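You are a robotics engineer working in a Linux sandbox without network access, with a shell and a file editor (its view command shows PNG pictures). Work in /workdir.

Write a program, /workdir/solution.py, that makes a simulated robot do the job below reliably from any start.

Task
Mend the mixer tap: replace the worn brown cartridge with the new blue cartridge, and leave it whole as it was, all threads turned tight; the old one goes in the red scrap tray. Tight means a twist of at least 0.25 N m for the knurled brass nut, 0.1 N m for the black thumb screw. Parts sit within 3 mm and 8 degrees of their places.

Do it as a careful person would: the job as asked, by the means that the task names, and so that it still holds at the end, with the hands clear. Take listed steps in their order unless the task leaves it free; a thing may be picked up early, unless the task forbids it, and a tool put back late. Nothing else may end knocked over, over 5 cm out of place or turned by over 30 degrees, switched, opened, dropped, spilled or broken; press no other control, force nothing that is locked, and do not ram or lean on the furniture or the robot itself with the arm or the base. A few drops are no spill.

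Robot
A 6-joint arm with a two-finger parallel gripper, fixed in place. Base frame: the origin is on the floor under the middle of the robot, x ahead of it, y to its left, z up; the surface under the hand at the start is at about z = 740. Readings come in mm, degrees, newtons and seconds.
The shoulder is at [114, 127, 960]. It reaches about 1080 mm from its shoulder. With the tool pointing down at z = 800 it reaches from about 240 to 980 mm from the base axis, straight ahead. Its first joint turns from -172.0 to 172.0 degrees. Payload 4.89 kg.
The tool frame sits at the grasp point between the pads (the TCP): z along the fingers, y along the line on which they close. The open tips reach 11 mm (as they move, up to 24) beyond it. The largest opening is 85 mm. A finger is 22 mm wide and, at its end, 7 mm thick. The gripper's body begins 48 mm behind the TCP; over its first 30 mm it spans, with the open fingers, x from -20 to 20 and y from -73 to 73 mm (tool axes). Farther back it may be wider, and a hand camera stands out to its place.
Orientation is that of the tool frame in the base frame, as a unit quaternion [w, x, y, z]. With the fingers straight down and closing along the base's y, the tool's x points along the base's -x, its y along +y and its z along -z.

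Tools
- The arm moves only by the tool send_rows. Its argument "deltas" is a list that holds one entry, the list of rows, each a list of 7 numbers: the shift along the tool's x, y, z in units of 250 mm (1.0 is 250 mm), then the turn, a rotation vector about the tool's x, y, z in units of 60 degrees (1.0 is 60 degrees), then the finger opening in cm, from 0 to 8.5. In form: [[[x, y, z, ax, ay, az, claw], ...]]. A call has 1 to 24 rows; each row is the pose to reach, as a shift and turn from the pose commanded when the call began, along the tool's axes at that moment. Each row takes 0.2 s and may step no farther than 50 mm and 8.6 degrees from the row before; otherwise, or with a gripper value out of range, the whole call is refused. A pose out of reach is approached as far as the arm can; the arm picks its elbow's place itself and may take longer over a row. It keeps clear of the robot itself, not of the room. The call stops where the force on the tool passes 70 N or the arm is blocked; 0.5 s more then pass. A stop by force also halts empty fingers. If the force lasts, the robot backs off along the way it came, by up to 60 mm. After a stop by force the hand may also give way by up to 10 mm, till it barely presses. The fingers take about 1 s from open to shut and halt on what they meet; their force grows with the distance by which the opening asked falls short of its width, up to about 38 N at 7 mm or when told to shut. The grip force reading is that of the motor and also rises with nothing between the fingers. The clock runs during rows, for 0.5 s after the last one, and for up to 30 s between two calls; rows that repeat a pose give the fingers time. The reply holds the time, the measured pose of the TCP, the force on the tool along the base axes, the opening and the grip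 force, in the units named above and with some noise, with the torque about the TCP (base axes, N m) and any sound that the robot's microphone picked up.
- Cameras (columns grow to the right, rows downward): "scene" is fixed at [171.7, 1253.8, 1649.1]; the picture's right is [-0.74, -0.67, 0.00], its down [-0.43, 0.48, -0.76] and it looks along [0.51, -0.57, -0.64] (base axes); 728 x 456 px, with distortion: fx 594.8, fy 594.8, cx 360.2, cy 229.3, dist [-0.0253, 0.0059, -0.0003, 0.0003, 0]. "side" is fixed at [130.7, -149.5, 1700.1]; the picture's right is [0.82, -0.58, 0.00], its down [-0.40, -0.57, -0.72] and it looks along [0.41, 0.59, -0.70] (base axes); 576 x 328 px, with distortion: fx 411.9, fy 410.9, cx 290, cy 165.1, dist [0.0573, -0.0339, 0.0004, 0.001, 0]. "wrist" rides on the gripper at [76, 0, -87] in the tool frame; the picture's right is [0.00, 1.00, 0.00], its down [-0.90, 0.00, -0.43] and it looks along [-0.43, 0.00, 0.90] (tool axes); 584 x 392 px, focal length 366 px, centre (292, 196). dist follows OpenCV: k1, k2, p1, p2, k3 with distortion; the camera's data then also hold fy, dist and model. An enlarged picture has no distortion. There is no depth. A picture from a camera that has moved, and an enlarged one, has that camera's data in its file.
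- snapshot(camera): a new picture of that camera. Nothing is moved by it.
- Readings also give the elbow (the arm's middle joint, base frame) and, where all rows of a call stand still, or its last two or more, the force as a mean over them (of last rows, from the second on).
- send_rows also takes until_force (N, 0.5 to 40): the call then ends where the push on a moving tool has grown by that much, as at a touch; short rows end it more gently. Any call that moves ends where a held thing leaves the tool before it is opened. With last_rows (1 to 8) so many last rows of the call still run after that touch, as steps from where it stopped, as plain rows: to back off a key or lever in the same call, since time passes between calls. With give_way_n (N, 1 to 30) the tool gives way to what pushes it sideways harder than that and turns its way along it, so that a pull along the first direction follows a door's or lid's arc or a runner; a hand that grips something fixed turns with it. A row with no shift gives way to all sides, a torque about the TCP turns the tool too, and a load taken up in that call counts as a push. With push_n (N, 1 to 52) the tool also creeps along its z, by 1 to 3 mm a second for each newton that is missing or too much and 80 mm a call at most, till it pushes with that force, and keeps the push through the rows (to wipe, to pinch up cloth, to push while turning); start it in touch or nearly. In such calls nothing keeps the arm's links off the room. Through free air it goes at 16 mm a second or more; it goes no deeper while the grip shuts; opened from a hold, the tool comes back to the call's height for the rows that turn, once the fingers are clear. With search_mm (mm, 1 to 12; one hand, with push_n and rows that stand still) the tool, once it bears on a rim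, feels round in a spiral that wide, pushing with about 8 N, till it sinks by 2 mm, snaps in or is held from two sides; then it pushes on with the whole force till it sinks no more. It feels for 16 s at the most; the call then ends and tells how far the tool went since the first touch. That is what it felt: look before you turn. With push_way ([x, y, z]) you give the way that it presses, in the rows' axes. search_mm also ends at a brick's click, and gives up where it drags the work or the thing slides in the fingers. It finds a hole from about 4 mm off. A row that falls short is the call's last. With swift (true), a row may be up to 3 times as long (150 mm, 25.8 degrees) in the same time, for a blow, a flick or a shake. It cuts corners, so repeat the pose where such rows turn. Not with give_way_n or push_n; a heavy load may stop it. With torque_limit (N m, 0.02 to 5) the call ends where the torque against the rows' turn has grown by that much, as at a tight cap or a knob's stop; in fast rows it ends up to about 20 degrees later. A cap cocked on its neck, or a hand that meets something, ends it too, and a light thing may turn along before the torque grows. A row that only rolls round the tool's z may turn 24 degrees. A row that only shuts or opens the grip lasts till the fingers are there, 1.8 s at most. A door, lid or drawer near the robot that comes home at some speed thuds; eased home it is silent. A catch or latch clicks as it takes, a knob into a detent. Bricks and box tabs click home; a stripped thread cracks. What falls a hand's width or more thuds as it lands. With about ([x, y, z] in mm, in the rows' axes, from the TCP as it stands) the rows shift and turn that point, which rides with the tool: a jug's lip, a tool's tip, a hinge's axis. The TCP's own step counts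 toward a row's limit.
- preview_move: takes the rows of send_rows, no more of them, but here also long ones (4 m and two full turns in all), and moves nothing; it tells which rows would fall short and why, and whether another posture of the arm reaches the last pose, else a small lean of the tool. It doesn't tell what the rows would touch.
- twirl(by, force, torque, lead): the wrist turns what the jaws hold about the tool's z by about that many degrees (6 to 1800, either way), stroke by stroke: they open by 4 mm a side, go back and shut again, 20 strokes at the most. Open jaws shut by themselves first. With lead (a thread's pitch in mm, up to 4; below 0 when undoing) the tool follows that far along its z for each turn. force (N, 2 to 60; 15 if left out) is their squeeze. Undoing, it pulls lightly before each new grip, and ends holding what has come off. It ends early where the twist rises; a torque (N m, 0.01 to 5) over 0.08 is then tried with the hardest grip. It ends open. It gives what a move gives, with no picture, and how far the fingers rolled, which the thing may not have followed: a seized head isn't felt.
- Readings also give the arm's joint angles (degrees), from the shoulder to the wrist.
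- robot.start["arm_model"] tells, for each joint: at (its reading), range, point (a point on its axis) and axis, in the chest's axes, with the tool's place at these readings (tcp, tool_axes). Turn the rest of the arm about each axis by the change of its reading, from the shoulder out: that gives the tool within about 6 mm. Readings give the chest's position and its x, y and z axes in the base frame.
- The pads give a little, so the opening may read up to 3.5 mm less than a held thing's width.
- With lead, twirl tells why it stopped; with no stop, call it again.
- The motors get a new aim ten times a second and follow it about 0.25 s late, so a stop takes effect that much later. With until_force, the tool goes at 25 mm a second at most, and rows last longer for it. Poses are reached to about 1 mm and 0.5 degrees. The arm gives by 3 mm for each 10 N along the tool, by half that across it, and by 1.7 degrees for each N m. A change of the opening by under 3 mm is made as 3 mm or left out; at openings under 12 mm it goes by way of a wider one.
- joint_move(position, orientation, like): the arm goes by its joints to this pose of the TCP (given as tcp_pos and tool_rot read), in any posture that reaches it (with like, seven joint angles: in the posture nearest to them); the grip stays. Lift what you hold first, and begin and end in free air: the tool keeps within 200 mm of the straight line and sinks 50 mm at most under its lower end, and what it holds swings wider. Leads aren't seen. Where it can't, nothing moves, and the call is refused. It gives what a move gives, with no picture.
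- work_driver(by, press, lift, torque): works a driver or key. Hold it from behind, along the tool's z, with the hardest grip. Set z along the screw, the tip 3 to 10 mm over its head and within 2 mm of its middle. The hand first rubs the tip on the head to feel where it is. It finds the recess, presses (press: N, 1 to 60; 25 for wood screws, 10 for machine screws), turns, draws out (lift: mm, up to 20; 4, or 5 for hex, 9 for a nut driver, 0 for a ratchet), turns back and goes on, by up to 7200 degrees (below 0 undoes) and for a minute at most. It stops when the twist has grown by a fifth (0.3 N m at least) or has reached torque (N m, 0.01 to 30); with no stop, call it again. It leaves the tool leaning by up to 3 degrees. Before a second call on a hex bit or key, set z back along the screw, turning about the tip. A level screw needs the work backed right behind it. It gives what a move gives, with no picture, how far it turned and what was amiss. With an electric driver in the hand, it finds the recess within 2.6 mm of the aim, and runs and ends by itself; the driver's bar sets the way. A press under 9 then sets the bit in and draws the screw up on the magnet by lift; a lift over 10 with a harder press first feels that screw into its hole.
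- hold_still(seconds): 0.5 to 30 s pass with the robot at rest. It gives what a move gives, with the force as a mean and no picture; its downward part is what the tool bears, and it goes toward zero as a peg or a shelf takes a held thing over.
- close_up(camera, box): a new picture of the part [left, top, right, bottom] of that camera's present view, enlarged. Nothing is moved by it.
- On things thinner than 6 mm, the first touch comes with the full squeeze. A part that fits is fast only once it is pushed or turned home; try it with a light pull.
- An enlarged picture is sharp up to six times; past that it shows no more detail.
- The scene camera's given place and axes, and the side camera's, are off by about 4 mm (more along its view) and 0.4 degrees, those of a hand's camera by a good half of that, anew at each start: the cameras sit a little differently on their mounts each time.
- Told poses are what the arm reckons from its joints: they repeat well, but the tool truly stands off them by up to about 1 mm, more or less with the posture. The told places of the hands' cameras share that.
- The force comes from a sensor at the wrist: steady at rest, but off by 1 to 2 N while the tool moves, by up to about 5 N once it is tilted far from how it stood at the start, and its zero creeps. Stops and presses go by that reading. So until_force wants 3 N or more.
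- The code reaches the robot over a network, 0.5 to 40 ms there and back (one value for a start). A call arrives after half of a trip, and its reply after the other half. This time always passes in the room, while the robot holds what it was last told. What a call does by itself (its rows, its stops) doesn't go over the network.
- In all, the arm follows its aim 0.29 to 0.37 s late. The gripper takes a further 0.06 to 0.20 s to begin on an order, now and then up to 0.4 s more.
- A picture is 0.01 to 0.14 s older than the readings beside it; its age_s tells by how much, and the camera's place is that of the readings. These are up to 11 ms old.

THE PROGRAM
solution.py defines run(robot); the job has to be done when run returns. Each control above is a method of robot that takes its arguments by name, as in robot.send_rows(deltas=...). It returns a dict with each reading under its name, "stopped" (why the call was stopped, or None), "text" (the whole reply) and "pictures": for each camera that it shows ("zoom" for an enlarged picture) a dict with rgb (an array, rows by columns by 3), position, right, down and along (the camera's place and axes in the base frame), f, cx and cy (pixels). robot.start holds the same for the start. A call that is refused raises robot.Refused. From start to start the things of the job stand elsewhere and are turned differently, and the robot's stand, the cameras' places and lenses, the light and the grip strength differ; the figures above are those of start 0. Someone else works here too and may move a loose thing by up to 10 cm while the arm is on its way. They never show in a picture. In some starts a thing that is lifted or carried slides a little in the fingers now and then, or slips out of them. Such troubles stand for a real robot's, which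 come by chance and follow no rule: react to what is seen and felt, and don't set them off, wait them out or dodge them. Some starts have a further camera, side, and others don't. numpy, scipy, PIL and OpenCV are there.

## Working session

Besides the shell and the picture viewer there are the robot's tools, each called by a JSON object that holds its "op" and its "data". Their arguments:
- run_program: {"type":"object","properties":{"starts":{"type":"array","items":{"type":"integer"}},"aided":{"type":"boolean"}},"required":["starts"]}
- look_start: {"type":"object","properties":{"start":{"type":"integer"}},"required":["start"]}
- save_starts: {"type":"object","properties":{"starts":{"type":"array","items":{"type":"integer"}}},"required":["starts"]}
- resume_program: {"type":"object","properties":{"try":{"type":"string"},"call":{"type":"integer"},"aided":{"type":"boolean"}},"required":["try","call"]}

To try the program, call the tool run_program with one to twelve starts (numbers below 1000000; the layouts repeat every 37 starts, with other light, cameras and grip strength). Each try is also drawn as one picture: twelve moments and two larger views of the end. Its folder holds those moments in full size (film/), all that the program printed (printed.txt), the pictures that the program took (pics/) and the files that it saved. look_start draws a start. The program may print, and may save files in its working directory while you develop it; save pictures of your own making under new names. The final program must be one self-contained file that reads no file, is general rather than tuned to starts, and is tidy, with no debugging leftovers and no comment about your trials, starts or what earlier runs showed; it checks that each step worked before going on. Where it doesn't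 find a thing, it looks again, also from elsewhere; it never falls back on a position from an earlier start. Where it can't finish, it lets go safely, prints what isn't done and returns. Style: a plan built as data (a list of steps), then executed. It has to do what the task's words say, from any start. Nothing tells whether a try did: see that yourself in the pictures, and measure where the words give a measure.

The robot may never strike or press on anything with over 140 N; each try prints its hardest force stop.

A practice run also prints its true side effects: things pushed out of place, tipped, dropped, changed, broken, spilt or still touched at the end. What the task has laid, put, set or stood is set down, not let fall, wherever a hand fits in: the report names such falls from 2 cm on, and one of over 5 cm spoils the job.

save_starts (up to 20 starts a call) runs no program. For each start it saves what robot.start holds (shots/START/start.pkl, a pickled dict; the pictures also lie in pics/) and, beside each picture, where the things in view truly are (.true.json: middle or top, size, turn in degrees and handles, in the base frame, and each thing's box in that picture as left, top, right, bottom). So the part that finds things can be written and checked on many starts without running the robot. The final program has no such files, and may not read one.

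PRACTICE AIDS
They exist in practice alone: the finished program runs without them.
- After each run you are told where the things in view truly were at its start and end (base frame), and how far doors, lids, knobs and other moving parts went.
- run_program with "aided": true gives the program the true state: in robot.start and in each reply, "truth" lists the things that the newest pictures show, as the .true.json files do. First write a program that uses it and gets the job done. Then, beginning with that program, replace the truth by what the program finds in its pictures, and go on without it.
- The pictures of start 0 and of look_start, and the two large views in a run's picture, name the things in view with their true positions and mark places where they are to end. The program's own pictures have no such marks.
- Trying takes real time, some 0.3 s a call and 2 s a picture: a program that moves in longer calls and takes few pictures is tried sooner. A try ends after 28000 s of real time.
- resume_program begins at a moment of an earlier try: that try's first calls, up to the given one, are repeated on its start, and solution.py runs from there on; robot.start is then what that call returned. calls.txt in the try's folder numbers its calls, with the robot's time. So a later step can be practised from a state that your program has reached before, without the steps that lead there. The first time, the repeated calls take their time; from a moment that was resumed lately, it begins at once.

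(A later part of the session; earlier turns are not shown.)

```bash
cd /workdir && cat src/p4.py
```

```text
# ----------------------------------------------------------- what is where

HAND = "hand"
LIKELY = 0.5    # the share of a thing's edges that must be found where it is expected,
CERTAIN = 0.66  # and where it is only looked for


class Bench:
    """Keeps track of where the things are, by looking with the hand's camera."""

    def __init__(self, robot):
        self.robot = robot
        self.arm = Arm(robot)
        self.parts = make_parts()
        self.tap, self.tray = self.parts["tap"], self.parts["tray"]
        self.lens = View(robot.start["pictures"]["wrist"])
        self.mount = inverse(self.arm.pose) @ self.lens.told
        self.error = np.eye(4)  # how the camera truly sits against its told place
        self.board = None
        self.green = None

    # -- the record

    def place_of(self, part):
        if part.holder is None:
            return part.pose
        return (self.arm.pose if part.holder is HAND else self.place_of(part.holder)) @ part.pose

    def seat_of(self, part):
        return self.place_of(part.base) @ shift(z=part.seat)

    @staticmethod
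    def note(part, holder, pose, fallen=False):
        part.holder, part.pose, part.fallen = holder, pose, fallen

    def attach(self, part, holder, place):
        """Notes that the part is now carried by holder, at this place in the base frame."""
        part.holder, part.pose = holder, np.eye(4)
        part.pose = inverse(self.place_of(part)) @ place

    def forget(self, part):
        if part.pose is not None:
            part.last = xy_of(self.place_of(part))
        self.note(part, None, None)

    def root(self, part):
        """The loose or held thing that carries the part, or else the part itself."""
        return self.root(part.holder) if isinstance(part.holder, Part) else part

    def riders(self, holder):
        return [part for part in self.parts.values() if part.holder is holder and part.pose is not None]

    def held(self):
        return next(iter(self.riders(HAND)), None)

    def loose(self):
        return self.riders(None)

    @staticmethod
    def is_fitted(part):
        return part.holder is part.base and not part.fallen

    @staticmethod
    def body_of(part):
        return part.plain if part.fallen else part.shape

    @staticmethod
    def turns_of(part):
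        return ANY_TURN if part.fallen else part.turns

    def shape_of(self, part, without=None):
        """The part with all that it carries, in its own frame."""
        carried = [rider for rider in self.riders(part) if rider is not without]
        return sum((self.shape_of(rider, without).at(rider.pose) for rider in carried), self.body_of(part))

    def surroundings(self, part=None):
        """All that stands on the bench but this part."""
        return sum((self.shape_of(each, part).at(each.pose) for each in self.loose() if each is not part), Shape())

    def in_the_way(self, part, tool):
        """What may hide the part from the camera, with the tool at this pose."""
        hand, held = fingers(self.arm.gap), self.held()
        if held not in (None, part):
            hand += self.shape_of(held).at(held.pose)
        return (hand.at(tool) + self.surroundings(part)).bulk()

    def floor_at(self, xy, part=None):
        """The height on which a part rests at this place."""
        for thing in self.loose():
            if thing.deck and part not in (self.tap, self.tray):
                if thing.deck.holds(apply(inverse(thing.pose), [*xy, thing.pose[2, 3] + 1])):
                    return thing.pose[2, 3] + thing.deck.solids[0][3][2]
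        on_board = np.all(np.abs(apply(inverse(self.board), [*xy, 0])[:2]) < BOARD_HALF)
        return BOARD_Z if on_board else TABLE_Z

    # -- taking pictures

    def aloft(self, pose):
        return self.arm.eased(at_height(pose, max(pose[2, 3], TRAVEL_Z)))

    def travel(self, target):
        """Goes over everything to the place above target, at travelling height."""
        arm = self.arm
        if arm.aim[2, 3] < TRAVEL_Z - 2:
            arm.line(self.aloft(arm.aim), step=25)
        arm.go(self.aloft(target), rest=1)

    def wide_view(self):
        view = View(self.robot.snapshot(camera="wrist")["pictures"]["wrist"], self.in_the_way(None, self.arm.pose))
        view.camera = view.told @ self.error
        return view

    def focus(self, part):
        """The edges by which the part is measured, in the base frame."""
        edges = self.shape_of(part).edges
        return Shape(edges[norm(edges[:, 0, :2]) < (80 if part is self.tray else 30)]).at(self.place_of(part))

    def close_view(self, part, margin=40):
        pixels = self.lens.project(self.focus(part).edges[:, 0], self.arm.pose @ self.mount @ self.error)
        size = self.lens.size
        half = size / 2 * np.clip(np.max((np.ptp(pixels, axis=0) + margin) / size), 0.2, 1.0)
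        middle = np.clip((pixels.min(0) + pixels.max(0)) / 2, half, size - half)
        reply = self.robot.close_up(camera="wrist", box=[int(side) for side in (*(middle - half), *(middle + half))])
        view = View(reply["pictures"]["zoom"], self.in_the_way(part, self.arm.pose))
        view.camera = view.told @ self.error
        return view

    def viewpoints(self, part, wrist, target=None):
        """Poses of the tool from which most of the part, or of a target's edges, is in sight."""
        target = target or self.focus(part) + self.shape_of(part).at(self.place_of(part)).bulk()
        middle = pointing_down(target.edges[:, 0].mean(0), TRAVEL_Z, 0)
        offsets = ((45, 0), (30, 55), (30, -55), (80, 0)) if self.held() else ((0, 0), (-50, 0), (-100, 0))
        for swing in (0, 60, -60, 120, -120, 180):
            for x, y in offsets:
                tool = self.arm.with_wrist(middle, np.clip(wrap(wrist + swing), -160, 160)) @ shift(-x, -y)
                tool = self.aloft(tool)
                camera = tool @ self.mount
                seen = target.seen_from(camera[:3, 3], self.in_the_way(part, tool))
                count = self.lens.shows(self.lens.project(seen[:, 0], camera), 10).sum()
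                if self.arm.can_reach(tool) and count >= 0.75 * len(target.seen_from(camera[:3, 3], Shape())):
                    yield tool
                    break

    def overlook(self, x=0.0, y=0.0, swing=0.0):
        """Takes a picture of the board from high up, aimed at this point of it."""
        middle, heading = apply(self.board, [x, y, 0])[:2], heading_of(self.board) + 180
        for back in range(110, 900, 10):
            pose = pointing_down(middle + back * towards(heading), 1100, heading + swing)
            if self.arm.can_reach(pose):
                self.travel(pose)
                break
        return self.wide_view()

    # -- reading them

    def matches(self, view, points, paint):
        """Where a grid of points shows this paint."""
        colours = cv2.GaussianBlur(view.colours(points), (0, 0), 0.7)
        light = colours.mean(-1)
        return ((norm(tint(colours) - self.green - paint.tint) < paint.tolerance)
                & (light > 7) & (light < paint.brightest * view.rgb.mean()))

    @staticmethod
    def in_sight(shape, pose, views, least):
        """Whether the pictures show at least this share of the shape's near side."""
        shown = sum(view.shows(view.outline(shape, pose)[1], 6).sum() for view in views)
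        return shown > least * sum(len(shape.at(pose).seen_from(view.camera[:3, 3], Shape())) for view in views)

    def has_paint(self, part, pose, view):
        points, pixels, _ = view.outline(self.body_of(part) + self.shape_of(part).bulk(), pose)
        inside = apply(pose, points[view.shows(pixels)] * 0.85)
        return len(inside) > 0 and self.matches(view, inside[None], part.paint).mean() > 0.15

    def settle(self, part, pose, view, radius):
        """Fits a part that rests near this pose; gives the better pose and how well it fits."""
        shape, cell = self.shape_of(part), max(0.6, 1.5 / view.scale(pose[:3, 3]))
        turns = (0, -4, 4, -8, 8) if len(self.turns_of(part)) > 1 else (0,)
        pose, = scan(shape, turnings(pose, turns), [view], grid((0, 0), radius, cell), cell)
        if part.keyed and not part.fallen and cell < 0.7:
            pose, = scan(shape, turnings(pose, range(0, 360, 5)), [view], grid((0, 0), 0.9, 0.3), 0.3)
        level, freedom = shift(*pose[:3, 3]), (3, 3, 0, 0, 0, 5 * (len(turns) > 1))
        better, _, share = fit(shape.at(inverse(level) @ pose), level, [view], freedom, windows=(2 * cell, cell, 0.5))
        pose = better @ inverse(level) @ pose
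        return pose, share * self.has_paint(part, pose, view)

    def spot(self, part, rest, view, centre, half):
        """Searches a picture for a part that rests like this, within half of centre; gives the fits, the best first."""
        view.others = self.in_the_way(part, self.arm.pose)
        points = grid(centre, half, 3.0, BOARD_Z + min(27, apply(rest, [0, 0, part.height / 2])[2]))
        painted = self.matches(view, points, part.paint)
        if part.paint is BLACK:
            painted[painted] = ~view.others.hides(points[painted], view.camera[:3, 3])
            likely = specks(painted)
        else:
            likely = cv2.blur(painted.astype(np.float32), (11, 11)) > 0.15
        for other in self.loose():
            if other not in (part, self.tray):
                likely &= norm(points[..., :2] - xy_of(other.pose)) > (30 if other is self.tap else 26)
        if not likely.any():
            return [(None, 0.0)]
        middle = points[likely].mean(0)
        heading = heading_of(self.board) + 180 if part.pose is None else heading_of(part.pose)
        poses = [standing(middle, BOARD_Z, heading + angle) @ rest for angle in self.turns_of(part)]
        guesses = scan(self.shape_of(part), poses, [view], points[likely] - middle, 3.0, count=4)
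        guesses = [at_height(guess, self.floor_at(xy_of(guess), part) + rest[2, 3]) for guess in guesses]
        return sorted((self.settle(part, guess, view, 9) for guess in guesses), key=lambda found: -found[1])

    def identify(self, part, view, centre, half):
        """Searches a picture for an upright part and notes its place; tells whether it is there."""
        pose, share = self.spot(part, part.rests[0], view, centre, half)[0]
        self.note(part, None, pose if share > LIKELY else None)
        return share > LIKELY

    def guesses(self, part, shape, views, middle):
        """Rough poses of a fallen part's centre about this point, resting or at a slant."""
        for rest in part.rests:
            rest = rest @ shift(z=part.height / 2)
            level = at_height(rest, self.floor_at(middle[:2]) + rest[2, 3])
            level[:2, 3] = middle[:2]
            yield from scan(shape, turnings(level, ANY_TURN), views, grid((0, 0), 24, 2.0), 2.0)
        cube = np.stack([grid((0, 0), 21, 3.0, z) for z in range(-15, 16, 3)])
        for tilts in part.slants:
            poses = [shift(*middle) @ turn(z=heading) @ turn(y=-tilt) for tilt in tilts for heading in
                     np.linspace(0, 360, 1 + int(24 * towards(tilt)[1]) if part.is_round else 36, endpoint=False)]
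            rough, = scan(shape, poses, views, cube, 3.0)
            near = [rough @ turn(*angles) for angles in grid((0, 0), 7, 7.0).reshape(-1, 3)]
            yield from scan(shape, near, views, cube / 2, 1.5, count=2)

    def is_resting(self, part, pose):
        """Whether a part at this pose lies as it would on the level surface below it."""
        floor = self.floor_at(apply(pose, [0, 0, part.height / 2])[:2])
        return any(abs(floor + rest[2, 3] - pose[2, 3]) < 3 and abs(tilt_of(rest) - tilt_of(pose)) < 7
                   and (part.is_round or norm(rest[2, :3] - pose[2, :3]) < 0.12) for rest in part.rests)

    def triangulate(self, part, views, middle):
        """The pose of a fallen part about this point, if the pictures bear one out; else None."""
        centre, others = shift(z=part.height / 2), self.surroundings(part)
        shape, best, found = part.plain.at(inverse(centre)), 0.0, None
        freedom = (4, 4, 4, 10, 10, 0 if part.is_round else 10)
        for guess in self.guesses(part, shape, views, middle):
            pose, _, share = fit(shape, guess, views, freedom, windows=(3, 2, 1.5, 1, 0.7))
            pose, points = pose @ inverse(centre), apply(pose, shape.edges[:, 0])
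            margin = share - (LIKELY + 0.06 if self.is_resting(part, pose) else CERTAIN)
            has_room = points[:, 2].min() > TABLE_Z - 3 and others.holds(points, -2).mean() < 0.05
            if (margin > best and has_room and self.in_sight(part.plain, pose, views, 0.4)
                    and any(self.has_paint(part, pose, view) for view in views)):
                best, found = margin, pose
        return found

    def review(self):
        """Follows the loose things near the hand, in case one was moved; gives the picture."""
        view = self.wide_view()
        for part in self.loose():
            view.others = self.in_the_way(part, self.arm.pose)
            is_near = norm(xy_of(part.pose) - xy_of(self.arm.pose)) < 170
            if is_near and not part.fallen and self.in_sight(self.shape_of(part), part.pose, [view], 0.75):
                pose, share = self.settle(part, part.pose, view, 9)
                if share <= LIKELY:
                    pose, share = self.spot(part, part.rests[0], view, xy_of(part.pose), 130)[0]
                if share > LIKELY and norm(xy_of(pose) - xy_of(part.pose)) > 4:
                    part.pose = pose
        return view

    def measure(self, part):
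        """Measures a loose part from where the hand is; tells whether it is about where it was."""
        pose, share = self.settle(part, part.pose, self.close_view(part), 6)
        if share > LIKELY:
            part.pose = pose
        return share > LIKELY

    def inspect(self, part):
        """Measures how a part sits in the fingers; tells whether it was made out."""
        view, place = self.close_view(part), self.place_of(part)
        pivot = self.arm.pose @ shift(z=finger_reach(self.arm.gap) - 7)
        shape = (self.body_of(part) + self.shape_of(part).bulk()).at(inverse(pivot) @ place)
        freedom, best = (4, 1, 4, 1.5, 6, 4 * (len(self.turns_of(part)) > 1)), 0.0
        for lean in (0, 0, -6, 6, -12, 12, -20, 20):
            slides = [grid((0, 0), (9, 0.5), 0.5, z) for z in range(-9, 10, 3)] if best else grid((0, 0), 1.5, 0.5)
            offsets = apply(pivot, slides) - pivot[:3, 3]
            guess, = scan(shape, [pivot @ turn(y=lean)], [view], offsets, 0.5)
            pose, _, share = fit(shape, guess, [view], freedom, windows=(2, 1.5, 1, 0.7, 0.5))
            if share > best:
                best, found = share, pose
            if best > 0.82:
                break
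        if best > LIKELY:
            self.attach(part, HAND, found @ inverse(pivot) @ place)
        return best > LIKELY

    # -- going to look

    def gauge(self, part, wrist):
        """Looks for a part on its base, and measures how it sits there; tells whether it was made out."""
        self.note(part, part.base, shift(z=part.seat))
        self.travel(next(self.viewpoints(self.root(part), wrist), self.arm.aim))
        self.review()
        self.measure(self.root(part))
        view, shape = self.close_view(part, 70), part.shape + self.shape_of(part).bulk()
        seat, turns = self.seat_of(part), range(-30, 31, 6) if len(part.turns) > 1 else (0,)
        heights = np.outer(np.arange(-2, part.entry + 2, 0.5), seat[:3, 2])
        guess, = scan(shape, turnings(seat, turns), [view], heights, 0.7)
        pose, _, share = fit(shape, guess, [view], (0.7, 0.7, 3, 2, 3, 4 * (len(turns) > 1)),
                             windows=(2, 1.5, 1, 0.7, 0.5))
        if share > CERTAIN:
            self.attach(part, part.base, pose)
        return share > CERTAIN

    def survey(self, part, middle, holder=None):
        """Looks from three sides for a part that fell about here; notes how it rests and tells whether it's there."""
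        self.note(part, None, None, fallen=True)
        self.arm.grip(OPEN)
        tools, views = list(islice(self.viewpoints(None, 0, ring(20, 20).at(shift(*middle))), 3)), []
        if len(tools) < 2:
            return False
        for tool in tools:
            self.travel(tool)
            views.append(self.wide_view())
        pose = self.triangulate(part, views, middle)
        if pose is None:
            return False
        if tilt_of(pose) < 45 and self.is_resting(part, pose):
            self.note(part, None, standing(xy_of(pose), self.floor_at(xy_of(pose)), heading_of(pose)) @ part.rests[0])
        else:
            self.attach(part, holder, rolled_towards(pose, [0, 0, 1]) if part.is_round else pose)
        return True

    def seek_on_base(self, part):
        """Looks for a part on its base, where it may also have lodged askew."""
        base = part.base
        if base is None or base.pose is None or base.fallen or self.root(base).holder is HAND:
            return False
        middle = apply(self.seat_of(part), [0, 0, part.height / 2 + 12])
        return self.gauge(part, 0) or self.gauge(part, 120) or self.survey(part, middle, base)

    def leads(self, part, view):
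        """Poses at which a picture of the bench may show the part, the likeliest first."""
        found, leads = [], []
        for rest in part.rests:
            self.note(part, None, None, fallen=tilt_of(rest) > 45)
            found += self.spot(part, rest, view, xy_of(self.board), (330, 480))
        for pose, share in sorted(found, key=lambda each: -each[1]):
            if share > LIKELY / 2 and all(norm(xy_of(pose) - xy_of(lead)) > 30 for lead in leads):
                leads.append(pose)
        return leads

    def seek_on_bench(self, part, *place):
        """Looks over the bench for a part, from above this point of the board, and then from close by."""
        self.note(part, None, None)
        leads = self.leads(part, self.overlook(*place))
        if part.holds:
            return any(self.survey(part, apply(lead, [0, 0, part.height / 2])) for lead in leads[:2])
        for lead in leads[:1]:
            self.note(part, None, lead)
            self.travel(next(self.viewpoints(part, 0), self.arm.aim))
            return self.identify(part, self.close_view(part, 110), xy_of(lead), 36)
        return False

    def seek(self, part):
        """Finds a part that has gone astray, on its base or on the bench, however it has come to rest."""
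        self.forget(part)
        last = xy_of(self.board) if part.last is None else part.last
        x, y, _ = apply(inverse(self.board), [*last, 0])
        places = (x, y, 0), (x, y + 80, 70), (x, y - 80, -70), (-100, 200, 0), (-100, -200, 0)
        looks = [partial(self.seek_on_bench, part, *place) for place in places]
        near_base = part.base and part.base.pose is not None and norm(last - xy_of(self.seat_of(part))) < 60
        looks.insert(0 if near_base else 1, partial(self.seek_on_base, part))
        if not any(look() for look in looks):
            self.note(part, None, None)
            raise Trouble(f"the {part.name} is nowhere to be seen")

    def locate(self, part, wrist=0.0):
        """Measures where a part is, from close by; follows it if it was moved."""
        for _ in range(4):
            if part.pose is None:
                self.seek(part)
            thing = self.root(part)
            if thing.pose is None:
                self.seek(thing)
            before = xy_of(thing.pose)
            for tool in islice(self.viewpoints(thing, wrist), 2):
                self.travel(tool)
                self.review()
                if norm(xy_of(thing.pose) - before) > 25:
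                    break
                if self.measure(thing):
                    return
            else:
                self.seek(thing)
        raise Trouble(f"the {part.name} can't be made out")

    def calibrate(self):
        """Finds how the camera sits on the hand, from pictures of the tap taken all round."""
        tap, views, places = self.tap, [], []
        shape = self.shape_of(tap)
        for wrist in (-120, 0, 120):
            self.travel(next(self.viewpoints(tap, wrist), self.arm.aim))
            views += [self.wide_view(), self.close_view(tap)]
            views[-2].others = views[-1].others
            places += scan(shape, [tap.pose], views[-1:], grid((0, 0), 18, 0.8), 0.8)
        places = np.array(places)[:, :3, 3]
        middle = places.mean(0)
        drift = np.mean([(middle - place) @ view.camera[:3, :3] for place, view in zip(places, views[1::2])], 0)
        for view in views:
            view.camera = view.camera @ shift(*drift)
        pose, error, share = fit(shape, standing(middle, BOARD_Z, heading_of(tap.pose)), views, (3, 3, 0, 0, 0, 3),
                                 (4, 4, 6, 0.5, 0.5, 0.5), windows=(3, 2, 1.5, 1, 0.7, 0.5, 0.5))
        if share < LIKELY + 0.1:
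            raise Trouble("the pictures of the tap don't agree")
        tap.pose, self.error = pose, self.error @ shift(*drift) @ error
```

```bash
cd /workdir && cat src/p5.py
```

```text
# ----------------------------------------------------------------- the job

STROKE = 330.0
SLANT = 52.0     # the tool leans no farther from straight down
APPROACH = 45.0  # how far the open jaws come along their axis, for a makeshift hold


class Job(Bench):
    """The steps of the repair. Each can be run again after a trouble, and goes on from what it finds."""

    def __init__(self, robot):
        super().__init__(robot)
        self.room = None    # points on the bench,
        self.bare = None    # and which of them were seen to be bare
        self.span = 0.0     # the width of what was last clasped
        self.proper = True  # whether the held part can be fitted as it is held
        self.tried = []     # poses of the tool in which taking a part has failed

    # -- where the hand can go

    def can_work_at(self, tool):
        reaches = self.arm.can_reach
        return (tilt_of(tool) > 180 - SLANT and reaches(tool) and reaches(shift(z=18) @ tool)
                and reaches(self.aloft(tool)))

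    def is_clear(self, part, tool, opening, margin):
        """Whether the hand and the wrist keep off the bench and all but this part, at this pose."""
        others, hand = self.surroundings(part).bulk(), apply(tool, hand_points(opening))
        wrist = np.vstack([self.arm.wrist_joints(tool), apply(tool, [0, 0, -150])])
        x, y, z = apply(inverse(self.board), wrist).T
        off_board = (x > BOARD_HALF[0] + 60) | (abs(y) > BOARD_HALF[1])
        return (hand[:, 2].min() > self.floor_at(xy_of(tool), self.tap) + 1 and not others.holds(hand, margin).any()
                and np.all(z > np.where(off_board, 140, 70)) and not others.holds(wrist, 65).any())

    def can_take(self, part, tool, width, play, margin):
        """Whether the jaws, open by play more than width, get to this pose and shut there."""
        above = tool @ shift(z=-APPROACH)
        way = [tool, tool @ shift(z=-APPROACH / 2)] + [shift(z=z) @ above for z in (0, 25, 50, 75)]
        return (self.is_clear(part, tool, width, margin)
                and all(self.is_clear(part, pose, width + play, margin) for pose in way))

    def choose_hold(self, part, place, ranks):
        """The handiest hold of these ranks on the part at this place, and the jaws' play round it; or None."""
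        options = []
        for hold in part.holds:
            tool = place @ hold.pose
            if hold.rank in ranks and self.can_work_at(tool):
                cost = hold.cost + abs(self.arm.posture(tool)[1]) / 60 + 40 * abs(tool[2, 1]) - 20 * tool[2, 2] ** 2
                cost += 50 * (hold.rank <= LEANING and not part.pitch
                              and not self.can_work_at(self.seat_of(part) @ hold.pose))
                cost += sum(150 * (angle_between(tool, old) < 35) for old in self.tried
                            if norm(xy_of(old) - xy_of(tool)) < 25)
                options += [(cost + extra, hold, *room) for extra, *room in ((0, 14, 5), (25, 12, 2), (90, 7, 1))]
        for _, hold, play, margin in sorted(options, key=lambda option: option[0]):
            if (self.is_fitted(part) and hold.rank <= LEANING
                    or self.can_take(part, place @ hold.pose, hold.width, play, margin)):
                return hold, play
        return None

    # -- taking

    def surround(self, part, tool, opening, approach):
        """Brings the open jaws round the part, along their axis."""
        arm = self.arm
        arm.opening = opening
        above = tool @ shift(z=-approach)
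        self.travel(above)
        arm.line(arm.eased(above), step=30)
        if part.holder is None:
            before = part.pose
            if not self.measure(part):
                raise Trouble(f"the {part.name} is no longer where it was")
            above, tool = (part.pose @ inverse(before) @ pose for pose in (above, tool))
        arm.trim(arm.eased(above), within=1.0)
        if not arm.line(tool, step=4.0, until_force=4.0):
            arm.line(arm.eased(above), step=10)
            raise Trouble(f"the fingers met something at the {part.name}")
        arm.trim(tool)
        arm.tare()

    @staticmethod
    def approach(part, hold):
        """How far the fingertips go along a part to get to this hold."""
        tips = apply(hold.pose, [0, 0, finger_reach(hold.width)])
        return APPROACH if hold.rank > LEANING else part.height - tips[2] + 6

    def has_grip(self):
        return abs(self.arm.gap - self.span) < 4

    def check_grip(self, part):
        if not self.has_grip():
            raise Trouble(f"the {part.name} isn't between the fingers")

    def check_hold(self, part):
        self.check_grip(part)
        if not self.inspect(part):
            self.proper = False

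    def clasp(self, part, hold):
        self.span, self.proper = hold.width, hold.rank <= LEANING
        self.arm.grip(0)
        self.check_grip(part)

    def lift(self, part):
        """Draws the clasped part off the tap, or off the bench."""
        arm, start, before = self.arm, self.arm.aim, (part.holder, part.pose, part.fallen)
        way = [shift(z=part.entry + 4 if part.holder else 8) @ start]
        place = self.place_of(part)
        if not self.proper:
            way += [way[0] @ shift(z=-APPROACH), self.aloft(way[0] @ shift(z=-APPROACH))]
            place, part.fallen = rolled_towards(place, -start[:3, 2]) if part.is_round else place, True
        self.attach(part, HAND, place)
        for pose in way:
            if not arm.line(arm.eased(pose), step=4.0, until_force=max(7, part.snap)) and self.has_grip():
                arm.line(start, step=4.0, until_force=7)
                self.note(part, *before)
                raise Trouble(f"the {part.name} doesn't come free")
            self.check_grip(part)
        self.tried = []
        for rider in self.riders(part):
            rider.pose = shift(z=rider.seat)
        arm.line(self.aloft(arm.aim), step=25, rest=1)
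        self.check_hold(part)

    def take(self, part):
        """Picks the part up; or its neighbour, if that leaves no room for the fingers."""
        self.locate(part)
        here = xy_of(self.place_of(part))
        others = [other for other in self.loose() if other.holds and other is not part]
        others.sort(key=lambda other: norm(xy_of(other.pose) - here))
        for each in [part] + [other for other in others if norm(xy_of(other.pose) - here) < 110]:
            if each is not part:
                self.locate(each)
            place = self.place_of(each)
            choice = self.choose_hold(each, place, range(STANDS_IT if each.fallen else STRAIGHT, MOVES_IT + 1))
            if choice is not None:
                hold, play = choice
                self.tried.append(place @ hold.pose)
                self.surround(each, place @ hold.pose, hold.width + play, self.approach(each, hold))
                self.clasp(each, hold)
                return self.lift(each)
        raise Trouble(f"the hand can't get at the {part.name}")

    def fetch(self, part, goal_of):
        """Gets the part into the hand, in a hold that reaches its goal; stands it up first if it fell over."""
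        for _ in range(12):
            held = self.held()
            if held is None:
                self.take(part)
            elif held is part and goal_of(part) is not None:
                return
            else:
                self.lay_aside(held)
        raise Trouble(f"the hand gets no good hold on the {part.name}")

    # -- setting down

    def release(self, part, holder, pose):
        """Opens the jaws and rises, leaving the part at this pose on holder."""
        self.note(part, holder, pose, fallen=tilt_of(pose) > 45)
        self.arm.grip(self.span + 12)
        self.arm.line(self.aloft(self.arm.aim), step=15, rest=1)

    def set_down(self, part, goal):
        """Sets the held part down at goal, feeling for the surface."""
        arm = self.arm
        self.travel(goal @ inverse(part.pose))
        arm.line(arm.eased(shift(z=25) @ goal @ inverse(part.pose)), step=30, rest=1)
        self.check_hold(part)
        tool = goal @ inverse(part.pose)
        touched = not arm.line(shift(z=6) @ tool, step=4.0, until_force=4.0) or arm.feel_down(tool[2, 3] - 8)
        self.check_grip(part)
        if not touched or arm.pose[2, 3] > tool[2, 3] + 5:
            raise Trouble(f"the {part.name} doesn't meet the surface where it should")
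        self.release(part, None, goal)

    def poses_at(self, part, point, rest):
        """Poses in which the held part can be brought to rest like this on a point, the handiest first."""
        goals = [standing(point, point[2], heading) @ rest for heading in ANY_SIDE]
        goals.sort(key=lambda goal: abs(self.arm.posture(goal @ inverse(part.pose))[1]))
        return (goal for goal in goals if self.can_work_at(goal @ inverse(part.pose)))

    def parking_place(self, part):
        """A bare, roomy place for the held part, from which it can well be taken again; or None."""
        points, bare = self.room, self.bare.copy()
        for edge in self.surroundings().edges[:, 0]:
            bare &= norm(points[..., :2] - edge[:2]) > 4
        space = 5.0 * cv2.distanceTransform(np.pad(bare, 1).astype(np.uint8), cv2.DIST_L2, 5)[1:-1, 1:-1]
        to_tap = norm(points[..., :2] - xy_of(self.tap.pose))
        to_others = np.min([norm(points[..., :2] - xy_of(other.pose)) for other in self.loose()], 0)
        cost = to_tap / 8 + 3 * np.maximum(0, 55 - space) + np.maximum(0, 100 - to_others)
        cost += 6 * (BOARD_Z - points[..., 2])
        usable = ((space > 30) & (to_tap > 115))[::3, ::3]
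        for rest in part.rests:
            ranks = ([STRAIGHT], [STANDS_IT], [LAYS_IT])[round(tilt_of(rest) / 90)]
            for point in points[::3, ::3][usable][np.argsort(cost[::3, ::3][usable])]:
                for goal in self.poses_at(part, point, rest):
                    local = (apply(goal, part.shape.edges[:, 0]) - points[0, 0]) @ self.board[:3, :2]
                    if (map_coordinates(space, local.T / 5.0, order=1).min() > 8
                            and self.is_clear(part, goal @ inverse(part.pose), self.span + 12, 12)
                            and self.choose_hold(part, goal, ranks) is not None):
                        return goal, point
        return None, None

    def lay_aside(self, part):
        """Sets the held part down on a bare place, after a look at that place."""
        for _ in range(4):
            goal, point = self.parking_place(part)
            if goal is None:
                break
            patch = (ring(self.span / 2 + 14, 0) + ring(8, 0)).at(shift(*point))
            self.travel(next(self.viewpoints(None, 0, patch), goal @ inverse(part.pose)))
            view = self.review()
            seen = patch.seen_from(view.camera[:3, 3], self.in_the_way(None, self.arm.pose))[None, :, 0]
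            is_bare = seen.size and (self.matches(view, seen, GREEN) | self.matches(view, seen, TAN)).mean() > 0.85
            before, self.bare = self.bare, self.bare & (norm(self.room - point) > 20)
            if is_bare and self.is_clear(part, goal @ inverse(part.pose), self.span + 12, 8):
                self.set_down(part, goal)
                self.bare = before
                return
        raise Trouble(f"there is no room for the {part.name}")

    # -- threads

    def is_fast(self):
        """Tries the clasped part with a light pull."""
        self.arm.rest()
        height = self.arm.aim[2, 3]
        fast = self.arm.load(-5.0, 3.0)
        self.arm.line(at_height(self.arm.aim, height), step=2.5)
        return fast

    def over_thread(self, part):
        """The tool's pose on a threaded part, as far as that is screwed down."""
        return self.seat_of(part) @ shift(z=part.pose[2, 3] - part.seat) @ part.holds[0].pose

    def straddle(self, part, wrist):
        """Brings the open jaws round a threaded part, at this angle of the last joint."""
        hold, tool = part.holds[0], self.arm.with_wrist(self.over_thread(part), wrist)
        self.surround(part, tool, hold.width + 14, self.approach(part, hold))

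    def stroke(self, part, angle, **options):
        """Turns the clasped part along its thread; tells whether it went all the way."""
        arm, before = self.arm, self.arm.wrist
        went = arm.roll(angle, part.pitch * angle / 360, **options)
        height = part.pose[2, 3] - part.pitch * (arm.wrist - before) / 360
        part.pose = shift(z=np.clip(height, part.seat, part.seat + part.thread))
        return went

    def swing_back(self, part, wrist):
        """Opens the jaws and rolls back to this angle of the last joint, level with the part."""
        arm = self.arm
        arm.grip(self.span + 10)
        arm.roll(wrist - arm.wrist, arm.aim[2, 3] - self.over_thread(part)[2, 3])

    def undo(self, part):
        """Unscrews the part till a light pull lifts it; ends with the jaws on it."""
        self.locate(part)
        self.straddle(part, STROKE / 2)
        self.clasp(part, part.holds[0])
        for _ in range(9):
            if part.pose[2, 3] > part.seat + part.thread - 0.1 and not self.is_fast():
                return
            if self.arm.wrist < 0:
                self.swing_back(part, STROKE / 2)
                self.clasp(part, part.holds[0])
            self.stroke(part, -STROKE)
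        raise Trouble(f"the {part.name} doesn't come off its thread")

    def wind_up(self, part, zero):
        """Turns on by degrees while the twist grows; tells whether it reached the part's torque."""
        twists = [0.0]
        while self.arm.wrist < WRIST_LIMIT - 3:
            self.stroke(part, 3.0)
            twists.append(self.arm.twist - zero)
            if np.mean(twists[-2:]) >= part.torque:
                return True
            if len(twists) > 4 and max(twists[-3:]) < 0.05:
                break
        return False

    def drive(self, part):
        """One stroke down the thread: brisk at first, slow near the seat; tells whether the part is tight."""
        arm = self.arm
        arm.rest()
        zero = arm.twist
        self.clasp(part, part.holds[0])
        arm.rise(-4.0 * GIVE)
        brisk = min(STROKE / 2 - arm.wrist, 360 * (part.pose[2, 3] - part.seat) / part.pitch - 200)
        free = brisk < 24 or self.stroke(part, brisk, torque_limit=0.12)
        while arm.wrist < STROKE / 2 - 5:
            if not free and self.wind_up(part, zero):
                return True
            free = not free or self.stroke(part, min(120.0, STROKE / 2 - arm.wrist), step=5.0, torque_limit=0.07)
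        return False

    def tighten(self, part):
        self.straddle(part, -STROKE / 2)
        for _ in range(9):
            if self.drive(part):
                self.arm.rest()
                return self.release(part, part.base, shift(z=part.seat))
            self.swing_back(part, -STROKE / 2)
        raise Trouble(f"the {part.name} doesn't get tight")

    # -- fitting

    def is_seated(self, part):
        """Looks whether a part is down on its seat."""
        if not self.gauge(part, self.arm.wrist):
            self.seek(part)
        if not self.is_fitted(part):
            raise Trouble(f"the {part.name} isn't on the tap")
        if part.pose[2, 3] < part.seat + 2.2:
            part.pose = shift(z=part.seat)
        return part.pose[2, 3] == part.seat

    def tap_goal(self, part):
        """The held part's place on the tap, or None if this hold doesn't get it there."""
        if not self.proper and tilt_of(part.rests[0]) < 45:
            return None
        seat = self.seat_of(part)
        for goal in self.poses_at(part, seat[:3, 3], shift()) if part.pitch else [seat]:
            tool = goal @ inverse(part.pose)
            has_room = self.proper or self.is_clear(part, shift(z=part.thread) @ tool, self.span, 0)
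            if has_room and self.can_work_at(tool):
                return goal
        return None

    def offer(self, part):
        """Brings the part to the tap and feels it in, till it rests on its seat or its thread."""
        arm = self.arm
        self.fetch(part, self.tap_goal)
        self.locate(self.tap, arm.posture(self.seat_of(part) @ inverse(part.pose))[1] * (not part.pitch))
        self.fetch(part, self.tap_goal)
        self.travel(self.tap_goal(part) @ inverse(part.pose))
        self.check_hold(part)
        goal = self.tap_goal(part)
        if goal is None:
            raise Trouble(f"the {part.name} has shifted in the hand")
        tool, foot = goal @ inverse(part.pose), part.pose[:3, 3]
        above, bottom = arm.eased(shift(z=part.entry + 4) @ tool), tool[2, 3] + part.thread
        arm.trim(self.aloft(above), foot, within=1.0)
        if arm.line(above, step=4.0, until_force=4.0):
            arm.trim(above, foot, within=0.3)
            arm.tare()
            way_down = at_height(arm.aim, bottom - 6)
            way_down[:3, :3] = tool[:3, :3]
            arm.line(way_down, step=1.5, until_force=4.0)
        for push in (10, 16):
            self.check_grip(part)
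            if arm.pose[2, 3] > bottom + 2:
                arm.feel_round(push)
        self.check_grip(part)
        if abs(arm.pose[2, 3] - bottom) > 3:
            raise Trouble(f"the {part.name} doesn't go on: it stands {arm.pose[2, 3] - bottom:.1f} mm high")

    def tray_goal(self, part):
        """A place in the scrap tray that this hold reaches, or None."""
        middle = xy_of(self.tray.pose)
        for inward in (0, 12, 24):
            xy = middle * (1 - inward / norm(middle))
            for goal in self.poses_at(part, [*xy, self.floor_at(xy)], part.rests[0]):
                if self.is_clear(part, goal @ inverse(part.pose), self.span + 12, 3):
                    return goal
        return None

    def is_scrapped(self, part):
        self.locate(self.tray)
        self.locate(part)
        return np.abs(apply(inverse(self.tray.pose) @ self.place_of(part), [0, 0, 18])[:2]).max() < 40

    # -- the steps

    def find_things(self):
        for _ in range(3):
            fixed = [name for name in self.robot.start["pictures"] if name != "wrist"]
            self.board = find_board([View(self.robot.snapshot(camera=name)["pictures"][name]) for name in fixed])
            if self.board is not None:
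                break
            self.arm.go(turn(z=-20) @ self.arm.aim)
        else:
            raise Trouble("the work board is nowhere to be seen")
        view = self.overlook()
        self.green = np.median(tint(view.colours(apply(self.board, grid((0, 0), BOARD_HALF - 20, 8)))), (0, 1))
        for part in (self.tap, self.tray, self.parts["new"]):
            if not self.identify(part, view, xy_of(self.board), (270, 400)):
                self.seek(part)
        self.calibrate()
        view.camera = view.told @ self.error
        self.map_room(view)

    def map_room(self, view):
        """Notes where the board, and the table in front of it, are bare."""
        rim = frame(-BOARD_HALF[0], BOARD_HALF[0], BOARD_HALF[1], 0, spacing=10)
        self.board, _, _ = fit(rim, self.board, [view], (15, 15, 0, 0, 0, 4), windows=(30, 15, 8, 4))
        points = apply(self.board, grid((-55, 0), BOARD_HALF + [55, 0], 5.0))
        on_board = apply(inverse(self.board), points)[..., 0] > -BOARD_HALF[0]
        points[~on_board, 2] = TABLE_Z
        bare = np.where(on_board, self.matches(view, points, GREEN), self.matches(view, points, TAN))
        bare = cv2.medianBlur(bare.astype(np.uint8), 3) > 0
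        bare[1:] &= on_board[1:] == on_board[:-1]
        self.room, self.bare = points, bare

    def loosen(self, part):
        """Unscrews the part and leaves it standing in its hole."""
        self.undo(part)
        self.arm.feel_down(self.arm.aim[2, 3] - 3)
        self.release(part, part.base, shift(z=part.seat + part.thread))

    def remove(self, part):
        if part.pose is None:
            self.seek(part)
        if self.is_fitted(part) and part.pitch:
            self.undo(part)
            self.lift(part)
        elif part.holder is part.base and self.held() is None:
            self.take(part)
        if self.held() is not None:
            self.lay_aside(self.held())

    def scrap(self, part):
        self.fetch(part, self.tray_goal)
        self.locate(self.tray)
        self.fetch(part, self.tray_goal)
        self.set_down(part, self.tray_goal(part))
        if not self.is_scrapped(part):
            raise Trouble(f"the {part.name} isn't in the scrap tray")

    def confirm_scrapped(self, part):
        if self.held() is not None or not self.is_scrapped(part):
            self.scrap(part)

    def push_on(self, part):
        arm, force = self.arm, part.snap + 6.0
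        self.offer(part)
        arm.rest()
        arm.load(force, 3 + 2 * GIVE * force)
        arm.load(0.0, 3 + 2 * GIVE * force)
        if part.snap and not self.is_fast():
            raise Trouble(f"the {part.name} hasn't snapped on")
        self.release(part, part.base, shift(z=part.seat))
        for rider in self.riders(part):
            rider.pose = shift(z=rider.seat + rider.thread)
        if not self.is_seated(part):
            raise Trouble(f"the {part.name} isn't down on its seat")

    def screw_on(self, part):
        if part.pose is None or self.is_fitted(part) and not self.gauge(part, 0):
            self.seek(part)
        if not self.is_fitted(part) or part.pose[2, 3] > part.seat + part.thread + 2.5:
            self.offer(part)
            self.release(part, part.base, shift(z=part.seat + part.thread))
            self.locate(part, self.arm.wrist)
        self.tighten(part)
        if not self.is_seated(part):
            self.undo(part)
            self.lift(part)
            raise Trouble(f"the {part.name} jammed before it was down")

    def recover(self):
        """After a trouble: frees the jaws, rises, and looks for what has left the hand."""
        arm, held = self.arm, self.held()
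        arm.rest()
        lost = [held, *self.riders(held)] if held is not None and not self.has_grip() else []
        for part in reversed(lost):
            self.forget(part)
        if self.held() is None and arm.opening == 0:
            arm.grip(max(arm.gap, self.span) + 12)
        if arm.aim[2, 3] < TRAVEL_Z:
            arm.line(self.aloft(arm.aim), step=5.0, until_force=22)
        for part in lost:
            self.seek(part)

    def withdraw(self):
        """Sets down what the hand still holds and takes the hand clear of the work."""
        if self.held() is not None:
            self.lay_aside(self.held())
        if self.board is not None:
            self.overlook()

    def perform(self, text, step, names=(), shaken=False):
        """Runs a step, and again after each trouble; tells whether it was done."""
        for attempt in range(8):
            try:
                if attempt or shaken:
                    self.recover()
                step(self, *(self.parts[name] for name in names))
                return True
            except (Trouble, self.robot.Refused) as trouble:
                print(f"Could not {text}: {trouble}.")
        return False


PLAN = [
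    ("find the tap, the new cartridge and the tray", Job.find_things, []),
    ("undo the thumb screw", Job.loosen, ["screw"]),
    ("take off the lever, with the screw in it", Job.remove, ["lever"]),
    ("take off the cover", Job.remove, ["cover"]),
    ("take off the nut", Job.remove, ["nut"]),
    ("put the worn cartridge in the scrap tray", Job.scrap, ["old"]),
    ("put in the new cartridge", Job.push_on, ["new"]),
    ("screw the nut on tight", Job.screw_on, ["nut"]),
    ("press on the cover", Job.push_on, ["cover"]),
    ("put on the lever", Job.push_on, ["lever"]),
    ("turn the thumb screw tight", Job.screw_on, ["screw"]),
    ("see that the worn cartridge is still in the tray", Job.confirm_scrapped, ["old"]),
    ("take the hand clear", Job.withdraw, []),
]


def run(robot):
    job = Job(robot)
    for index, step in enumerate(PLAN):
        if not job.perform(*step):
            job.perform("let go safely", Job.withdraw, shaken=True)
            print("Not done: " + "; ".join(text for text, *_ in PLAN[index:]) + ".")
            return
    print("The tap is mended.")
```

```bash
cd /workdir && cat devlog.py inject.py mk.sh lg.sh tr.sh sub.py undef.py rp.py; ls runs | tail -30
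```

```text
# ======== development logging
np.set_printoptions(precision=2,suppress=True,linewidth=200)
import functools, json, traceback, time as _time
_LOG=open('log.txt','w'); _S={'t':0,'n':0,'truth':{},'depth':0}
_NAMES={'tap':'mixer tap','worn cartridge':'worn brown cartridge','new cartridge':'blue cartridge','nut':'nut','cover':'chrome cover','lever':'tap lever','thumb screw':'black thumb screw','scrap tray':'red scrap tray'}
_MID={'tap':(29.7,0,45),'worn cartridge':(1.5,0,29),'new cartridge':(1.5,0,29),'nut':(0,0,13.5),'cover':(0,0,18),'lever':(36.5,0,14.5),'thumb screw':(0,0,11),'scrap tray':(0,0,11)}
def log(*a): print(f"{_S['t']:6.1f} #{_S['n']:<3d}"+' '*_S['depth'],*a,file=_LOG,flush=True)
def _v(T): return np.r_[T[:3,3],rotation_of(T)]
class _Robot:
    def __init__(s,r): s._r=r; s.start=r.start; s.Refused=r.Refused
    def __getattr__(s,name):
        f=getattr(s._r,name)
        def call(**kw):
            r=f(**kw); _S['n']+=1; _S['t']=r.get('time_s',_S['t'])
            if 'truth' in r:
                for t in r['truth']:
                    if 'centre' not in t: continue
                    t['n']=_S['n']; o=_S['truth'].get(t['name']); _S['truth'][t['name']]=t
                    if o and (np.abs(np.subtract(o['centre'],t['centre'])).max()>3 or abs((o.get('tilt') or 0)-(t.get('tilt') or 0))>5): log('  TRUTH',t['name'],o['centre'],f"#{o['n']} ->",t['centre'],t['yaw'],t.get('tilt'))
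            if name=='send_rows':
                rows=kw['deltas'][0]; L=np.array(rows[-1])*([250]*3+[60]*3+[10])
                extra=[l[:70] for l in r['text'].split('\n') if l.startswith(('heard','stopped','out of')) or 'reach' in l]
                log(f"  .{len(rows)} {np.round(L,1).tolist()} {({k:v for k,v in kw.items() if k!='deltas'}) or ''} p{r['tcp_pos']} j{r['joint angles'][-1]} F{r.get('mean force',r['force'])} T{r['wrist_torque'][2]} g{r['finger_gap']}",*extra)
            else: log('  .'+name,kw)
            return r
        return call
def _cmp(job,part):
    if part.pose is None: return ''
    P=job.place_of(part); out=f"{part.name} at {P[:3,3]} h{heading_of(P):.1f} lean{tilt_of(P):.1f}"+" FALLEN"*bool(part.fallen)
    if part.holder is not None: out+=f" rel{_v(part.pose if part.holder is not HAND else turn(x=180)@part.pose)}"
    t=next((t for k,t in _S['truth'].items() if _NAMES[part.name] in k),None)
    if t and t['n']>=_S['n']-1: out+=f" | err{apply(P,_MID[part.name])-t['centre']} {wrap(heading_of(P)-t['yaw']+90):.1f} tilt{t.get('tilt')}"
    return out
def _wrap(cls,name):
    f=getattr(cls,name)
    @functools.wraps(f)
    def g(self,*a,**k):
        parts=[x for x in a if isinstance(x,Part)]
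        if name not in('spot','settle'): log('>',name,*[p.name for p in parts])
        _S['depth']+=1
        try: r=f(self,*a,**k)
        except Trouble as e:
            _S['depth']-=1
            if not hasattr(e,'seen'): e.seen=1; log('!',name,e,[(t['name'],t['centre'],t['yaw'],t.get('tilt'),t['n']) for p in parts for k,t in _S['truth'].items() if _NAMES[p.name] in k])
            raise
        _S['depth']-=1
        if name=='settle': log('  settle',parts[0].name,r[0][:3,3],f'h{heading_of(r[0]):.0f} share {r[1]:.2f}')
        elif name=='spot': log('  spot',parts[0].name,r[0][0] if r[0][0] is None else r[0][0][:3,3],f'share {r[0][1]:.2f}')
        elif name=='calibrate': log('< cal',_v(self.error),_cmp(self,self.tap))
        elif name in('inspect','measure','gauge','seek','survey'): log('<',name,r,f"s{_S.get('share',0):.2f}",_cmp(self,parts[0]))
        elif name in('is_fast','wind_up'): log('<',name,r)
        return r
    setattr(cls,name,g)
for _n in 'locate inspect spot settle calibrate seek measure gauge survey'.split(): _wrap(Bench,_n)
for _n in 'take surround lift set_down lay_aside undo tighten offer is_fast wind_up is_seated recover'.split(): _wrap(Job,_n)
_tri=Bench.triangulate
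def _tri2(self,part,views,middle):
    r=_tri(self,part,views,middle); log('  triangulate',len(views),middle,r[0][:3,3],f'h{heading_of(r[0]):.0f} tilt{tilt_of(r[0]):.0f} share {r[1]:.2f}'); return r
Bench.triangulate=_tri2
_ch=Job.choose_hold
def _ch2(self,part,place,ranks):
    r=_ch(self,part,place,ranks)
    if len(ranks)>1: log('  hold',part.name,r and (r[0].rank,r[0].width,r[1],round(180-tilt_of(place@r[0].pose)),round(r[0].cost)))
    return r
Job.choose_hold=_ch2
_fit=fit
def fit(*a,**k):
    r=_fit(*a,**k); _S['share']=r[2]; return r
_run=run
def run(robot):
    try: _run(_Robot(robot))
    except Exception:
        log(traceback.format_exc()); print(traceback.format_exc()[-500:])


# ======== development: forced drops and torque probes
_INJ=dict(p=0.3,most=1,torque=False,salt=2,only=['lever'])
_J={}
_init=Job.__init__
def _init2(self,robot):
    _init(self,robot); _J['job']=self; _J['n']=0; _J['done']=set()
    _J['rng']=np.random.default_rng(int(abs(sum(robot.start['tcp_pos']))*10)+_INJ['salt'])
Job.__init__=_init2
_send=Arm.send
def _send2(self,steps,**options):
    job=_J.get('job'); held=job and job.held()
    moving=norm(np.array(steps[-1])[:3])>15 or norm(np.array(steps[-1])[3:])>30
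    if held and moving and self.aim[2,3]>790 and not options and self.opening==0 and _J['n']<_INJ['most'] and held.name not in _J['done'] and (not _INJ['only'] or held.name in _INJ['only']) and _J['rng'].random()<_INJ['p']:
        _J['n']+=1; _J['done'].add(held.name); k=int(_J['rng'].integers(0,max(1,len(steps)-2)))
        steps=list(steps[:k+4])[:22]; steps+=[steps[-1]]*2
        rows=[[*map(float,np.divide(s,[250]*3+[60]*3)),0.0 if i<k else min(8.5,(self.gap+12)/10)] for i,s in enumerate(steps)]
        log('DROP',held.name,k,len(steps)); self.read(self.robot.send_rows(deltas=[rows])); self.aim=self.pose.copy(); self.grip(0)
        raise Trouble(f'forced drop of the {held.name}')
    return _send(self,steps,**options)
Arm.send=_send2
def _probe(job,part,tag):
    arm=job.arm; arm.grip(job.span+10); arm.rest(); zero=arm.twist; job.clasp(part,part.holds[0]); T=[]
    if arm.wrist<-140: return
    for _ in range(14):
        _stroke(job,part,-1.5); T.append(round(zero-arm.twist,2))
    log('BREAK',tag,part.name,max(T),T)
_stroke=Job.stroke; _drive=Job.drive
def _stroke2(self,part,angle,**o):
    if _INJ['torque'] and angle<0 and ('u',part.name) not in _J['done']:
        _J['done'].add(('u',part.name)); w=self.arm.wrist; _probe(self,part,'start'); angle+=w-self.arm.wrist
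    return _stroke(self,part,angle,**o)
def _drive2(self,part):
    r=_drive(self,part)
    if r and _INJ['torque'] and ('t',part.name) not in _J['done']:
        _J['done'].add(('t',part.name)); _probe(self,part,'end'); return False
    return r
Job.stroke=_stroke2; Job.drive=_drive2
#!/bin/bash
cd /workdir; cat src/p[1-9].py > solution.py
[ "$1" = final ] || cat devlog.py $1 >> solution.py
python3 -c "import ast;ast.parse(open('solution.py').read())"
#!/bin/bash
# lg.sh run from-pattern lines [raw]
f=$(ls -d runs/$1*)/log.txt
if [ -n "$4" ]; then sed -n "/$2/,\$p" $f | grep -v "TRUTH\|settle\|spot\|close_up\|snapshot\|> inspect\|> measure\|> locate" | head -$3 | sed 's/, 0\.0, 0\.0, 0\.0,/,0,0,0,/; s/  */ /g; s/; the.*//; s/force on the tool changed.*/F/' | cut -c1-185
else sed -n "/$2/,\$p" $f | grep -v "TRUTH\|  \.\|settle\|spot\|> inspect\|> measure\|> locate" | head -$3 | sed 's/  */ /g' | cut -c1-185; fi
#!/bin/bash
# troubles of a batch
for d in $(ls -d runs/$1*); do echo "== $d $(tail -1 $d/printed.txt | cut -c1-60)"; grep -h "DROP\|BREAK\| ! \|< seek\|triangulate\|Traceback\|Error" $d/log.txt | sed 's/  */ /g; s/; the commanded pose is now the measured one//' | cut -c1-${2:-170} | head -${3:-14}; done
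def sub(f,*pairs):
    s=open(f).read()
    for a,b in zip(pairs[::2],pairs[1::2]):
        assert s.count(a)==1,(f,s.count(a),a)
        s=s.replace(a,b)
    open(f,'w').write(s)
def between(f,a,b,new):
    s=open(f).read(); i=s.index(a); j=s.index(b,i+1); open(f,'w').write(s[:i]+new+s[j:])
import ast,builtins,sys
src=open('solution.py').read().split('# ======== development')[0]; t=ast.parse(src)
defs=set(dir(builtins)); attrs=set(); used=set(); uattrs=set()
for n in ast.walk(t):
    if isinstance(n,(ast.FunctionDef,ast.ClassDef)): defs.add(n.name); attrs.add(n.name)
    if isinstance(n,ast.arg): defs.add(n.arg)
    if isinstance(n,ast.alias): defs.add(n.asname or n.name)
    if isinstance(n,ast.ExceptHandler) and n.name: defs.add(n.name)
    if isinstance(n,ast.Name):
        if isinstance(n.ctx,ast.Store): defs.add(n.id); attrs.add(n.id)
        else: used.add(n.id)
    if isinstance(n,ast.Attribute):
        if isinstance(n.ctx,ast.Store): attrs.add(n.attr)
        elif isinstance(n.value,ast.Name) and n.value.id in('self','arm','part','hold','view','Job','each','thing','base','rider','other'): uattrs.add(n.attr)
        elif isinstance(n.value,ast.Attribute) and n.value.attr=='arm': uattrs.add(n.attr)
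allattr={n.attr for n in ast.walk(t) if isinstance(n,ast.Attribute)}
print('undefined',used-defs); print('attrs',uattrs-attrs)
print('unused',{n.name for n in ast.walk(t) if isinstance(n,ast.FunctionDef)}-used-allattr, {x.id for n in t.body if isinstance(n,ast.Assign) for tt in n.targets for x in ast.walk(tt) if isinstance(x,ast.Name)}-used)
print('long',[i+1 for i,l in enumerate(src.split('\n')) if len(l)>120])

exec(open('off.py').read())
import re
class Rb: Refused=KeyError
def nums(s): return np.array([float(x) for x in re.findall(r'-?\d+\.?\d*(?:e-?\d+)?',s)])
KEY={'tap':'tap','worn cartridge':'old','new cartridge':'new','nut':'nut','cover':'cover','lever':'lever','thumb screw':'screw','scrap tray':'tray'}
MID={'tap':(29.7,0,45),'old':(1.5,0,29),'new':(1.5,0,29),'nut':(0,0,13.5),'cover':(0,0,18),'lever':(36.5,0,14.5),'screw':(0,0,11),'tray':(0,0,11)}
def job(run):
    rb=Rb(); rb.start=dev.start(int(run.split('start')[1])%37); j=Job(rb); L=open(run+'/log.txt').read()
    j.error=nudge(nums(re.search(r'< cal \[([^\]]*)\]',L).group(1))); return j,L
def events(L,kind):
    for m in re.finditer(r'#(\d+) +< '+kind+r' (True|False) s([\d.]+) ([a-z ]+) at \[([^\]]*)\] h(\S+) lean(\S+)(?: rel\[([^\]]*)\])? \| err\[([^\]]*)\] (\S+) tilt(\S+)',L):
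        yield dict(n=int(m[1]),ok=m[2]=='True',s=float(m[3]),key=KEY[m[4]],at=nums(m[5]),h=float(m[6]),lean=float(m[7]),rel=None if m[8] is None else nums(m[8]),err=nums(m[9]),dyaw=float(m[10]),tilt=float(m[11]))
def pics(run):
    out={}
    for call,suffix in(('close_up','zoom'),('snapshot',None)):
        ns=[int(l.split()[0]) for l in open(run+'/calls.txt') if call in l]
        fs=[f for f in sorted(glob.glob(run+'/pics/*.png')) if ('zoom' in f)==(suffix=='zoom') and '/000_' not in f]
        out.update(zip(ns,fs))
    return out
def setup(name):
    run=glob.glob('runs/'+name+'*')[0]; P=pics(run); j,L=job(run)
    j.board=find_board([View(q) for _,q in j.robot.start['pictures'].items() if _!='wrist'])
    v=view(P[min(k for k in P if 'wrist' in P[k])]); j.green=np.median(tint(v.colours(apply(j.board, grid((0, 0), BOARD_HALF - 20, 8)))), (0, 1))
    for k in ('tap','tray','new'): j.identify(j.parts[k],v,xy_of(j.board),(270,400))
    v.camera=v.told@j.error; j.map_room(v)
    m=re.search(r'< cal .* tap at \[([^\]]*)\] h(\S+)',L); j.tap.pose=standing(nums(m[1]),749,float(m[2]))
    return j,L,P
023_start31
023_start33
024_start20
024_start25
024_start26
024_start33
025_start38
025_start39
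025_start40
025_start41
025_start42
025_start43
025_start44
025_start45
025_start46
025_start47
025_start48
025_start49
026_start50
026_start51
026_start52
026_start53
026_start54
026_start55
026_start56
026_start57
026_start58
026_start59
026_start60
026_start61
```

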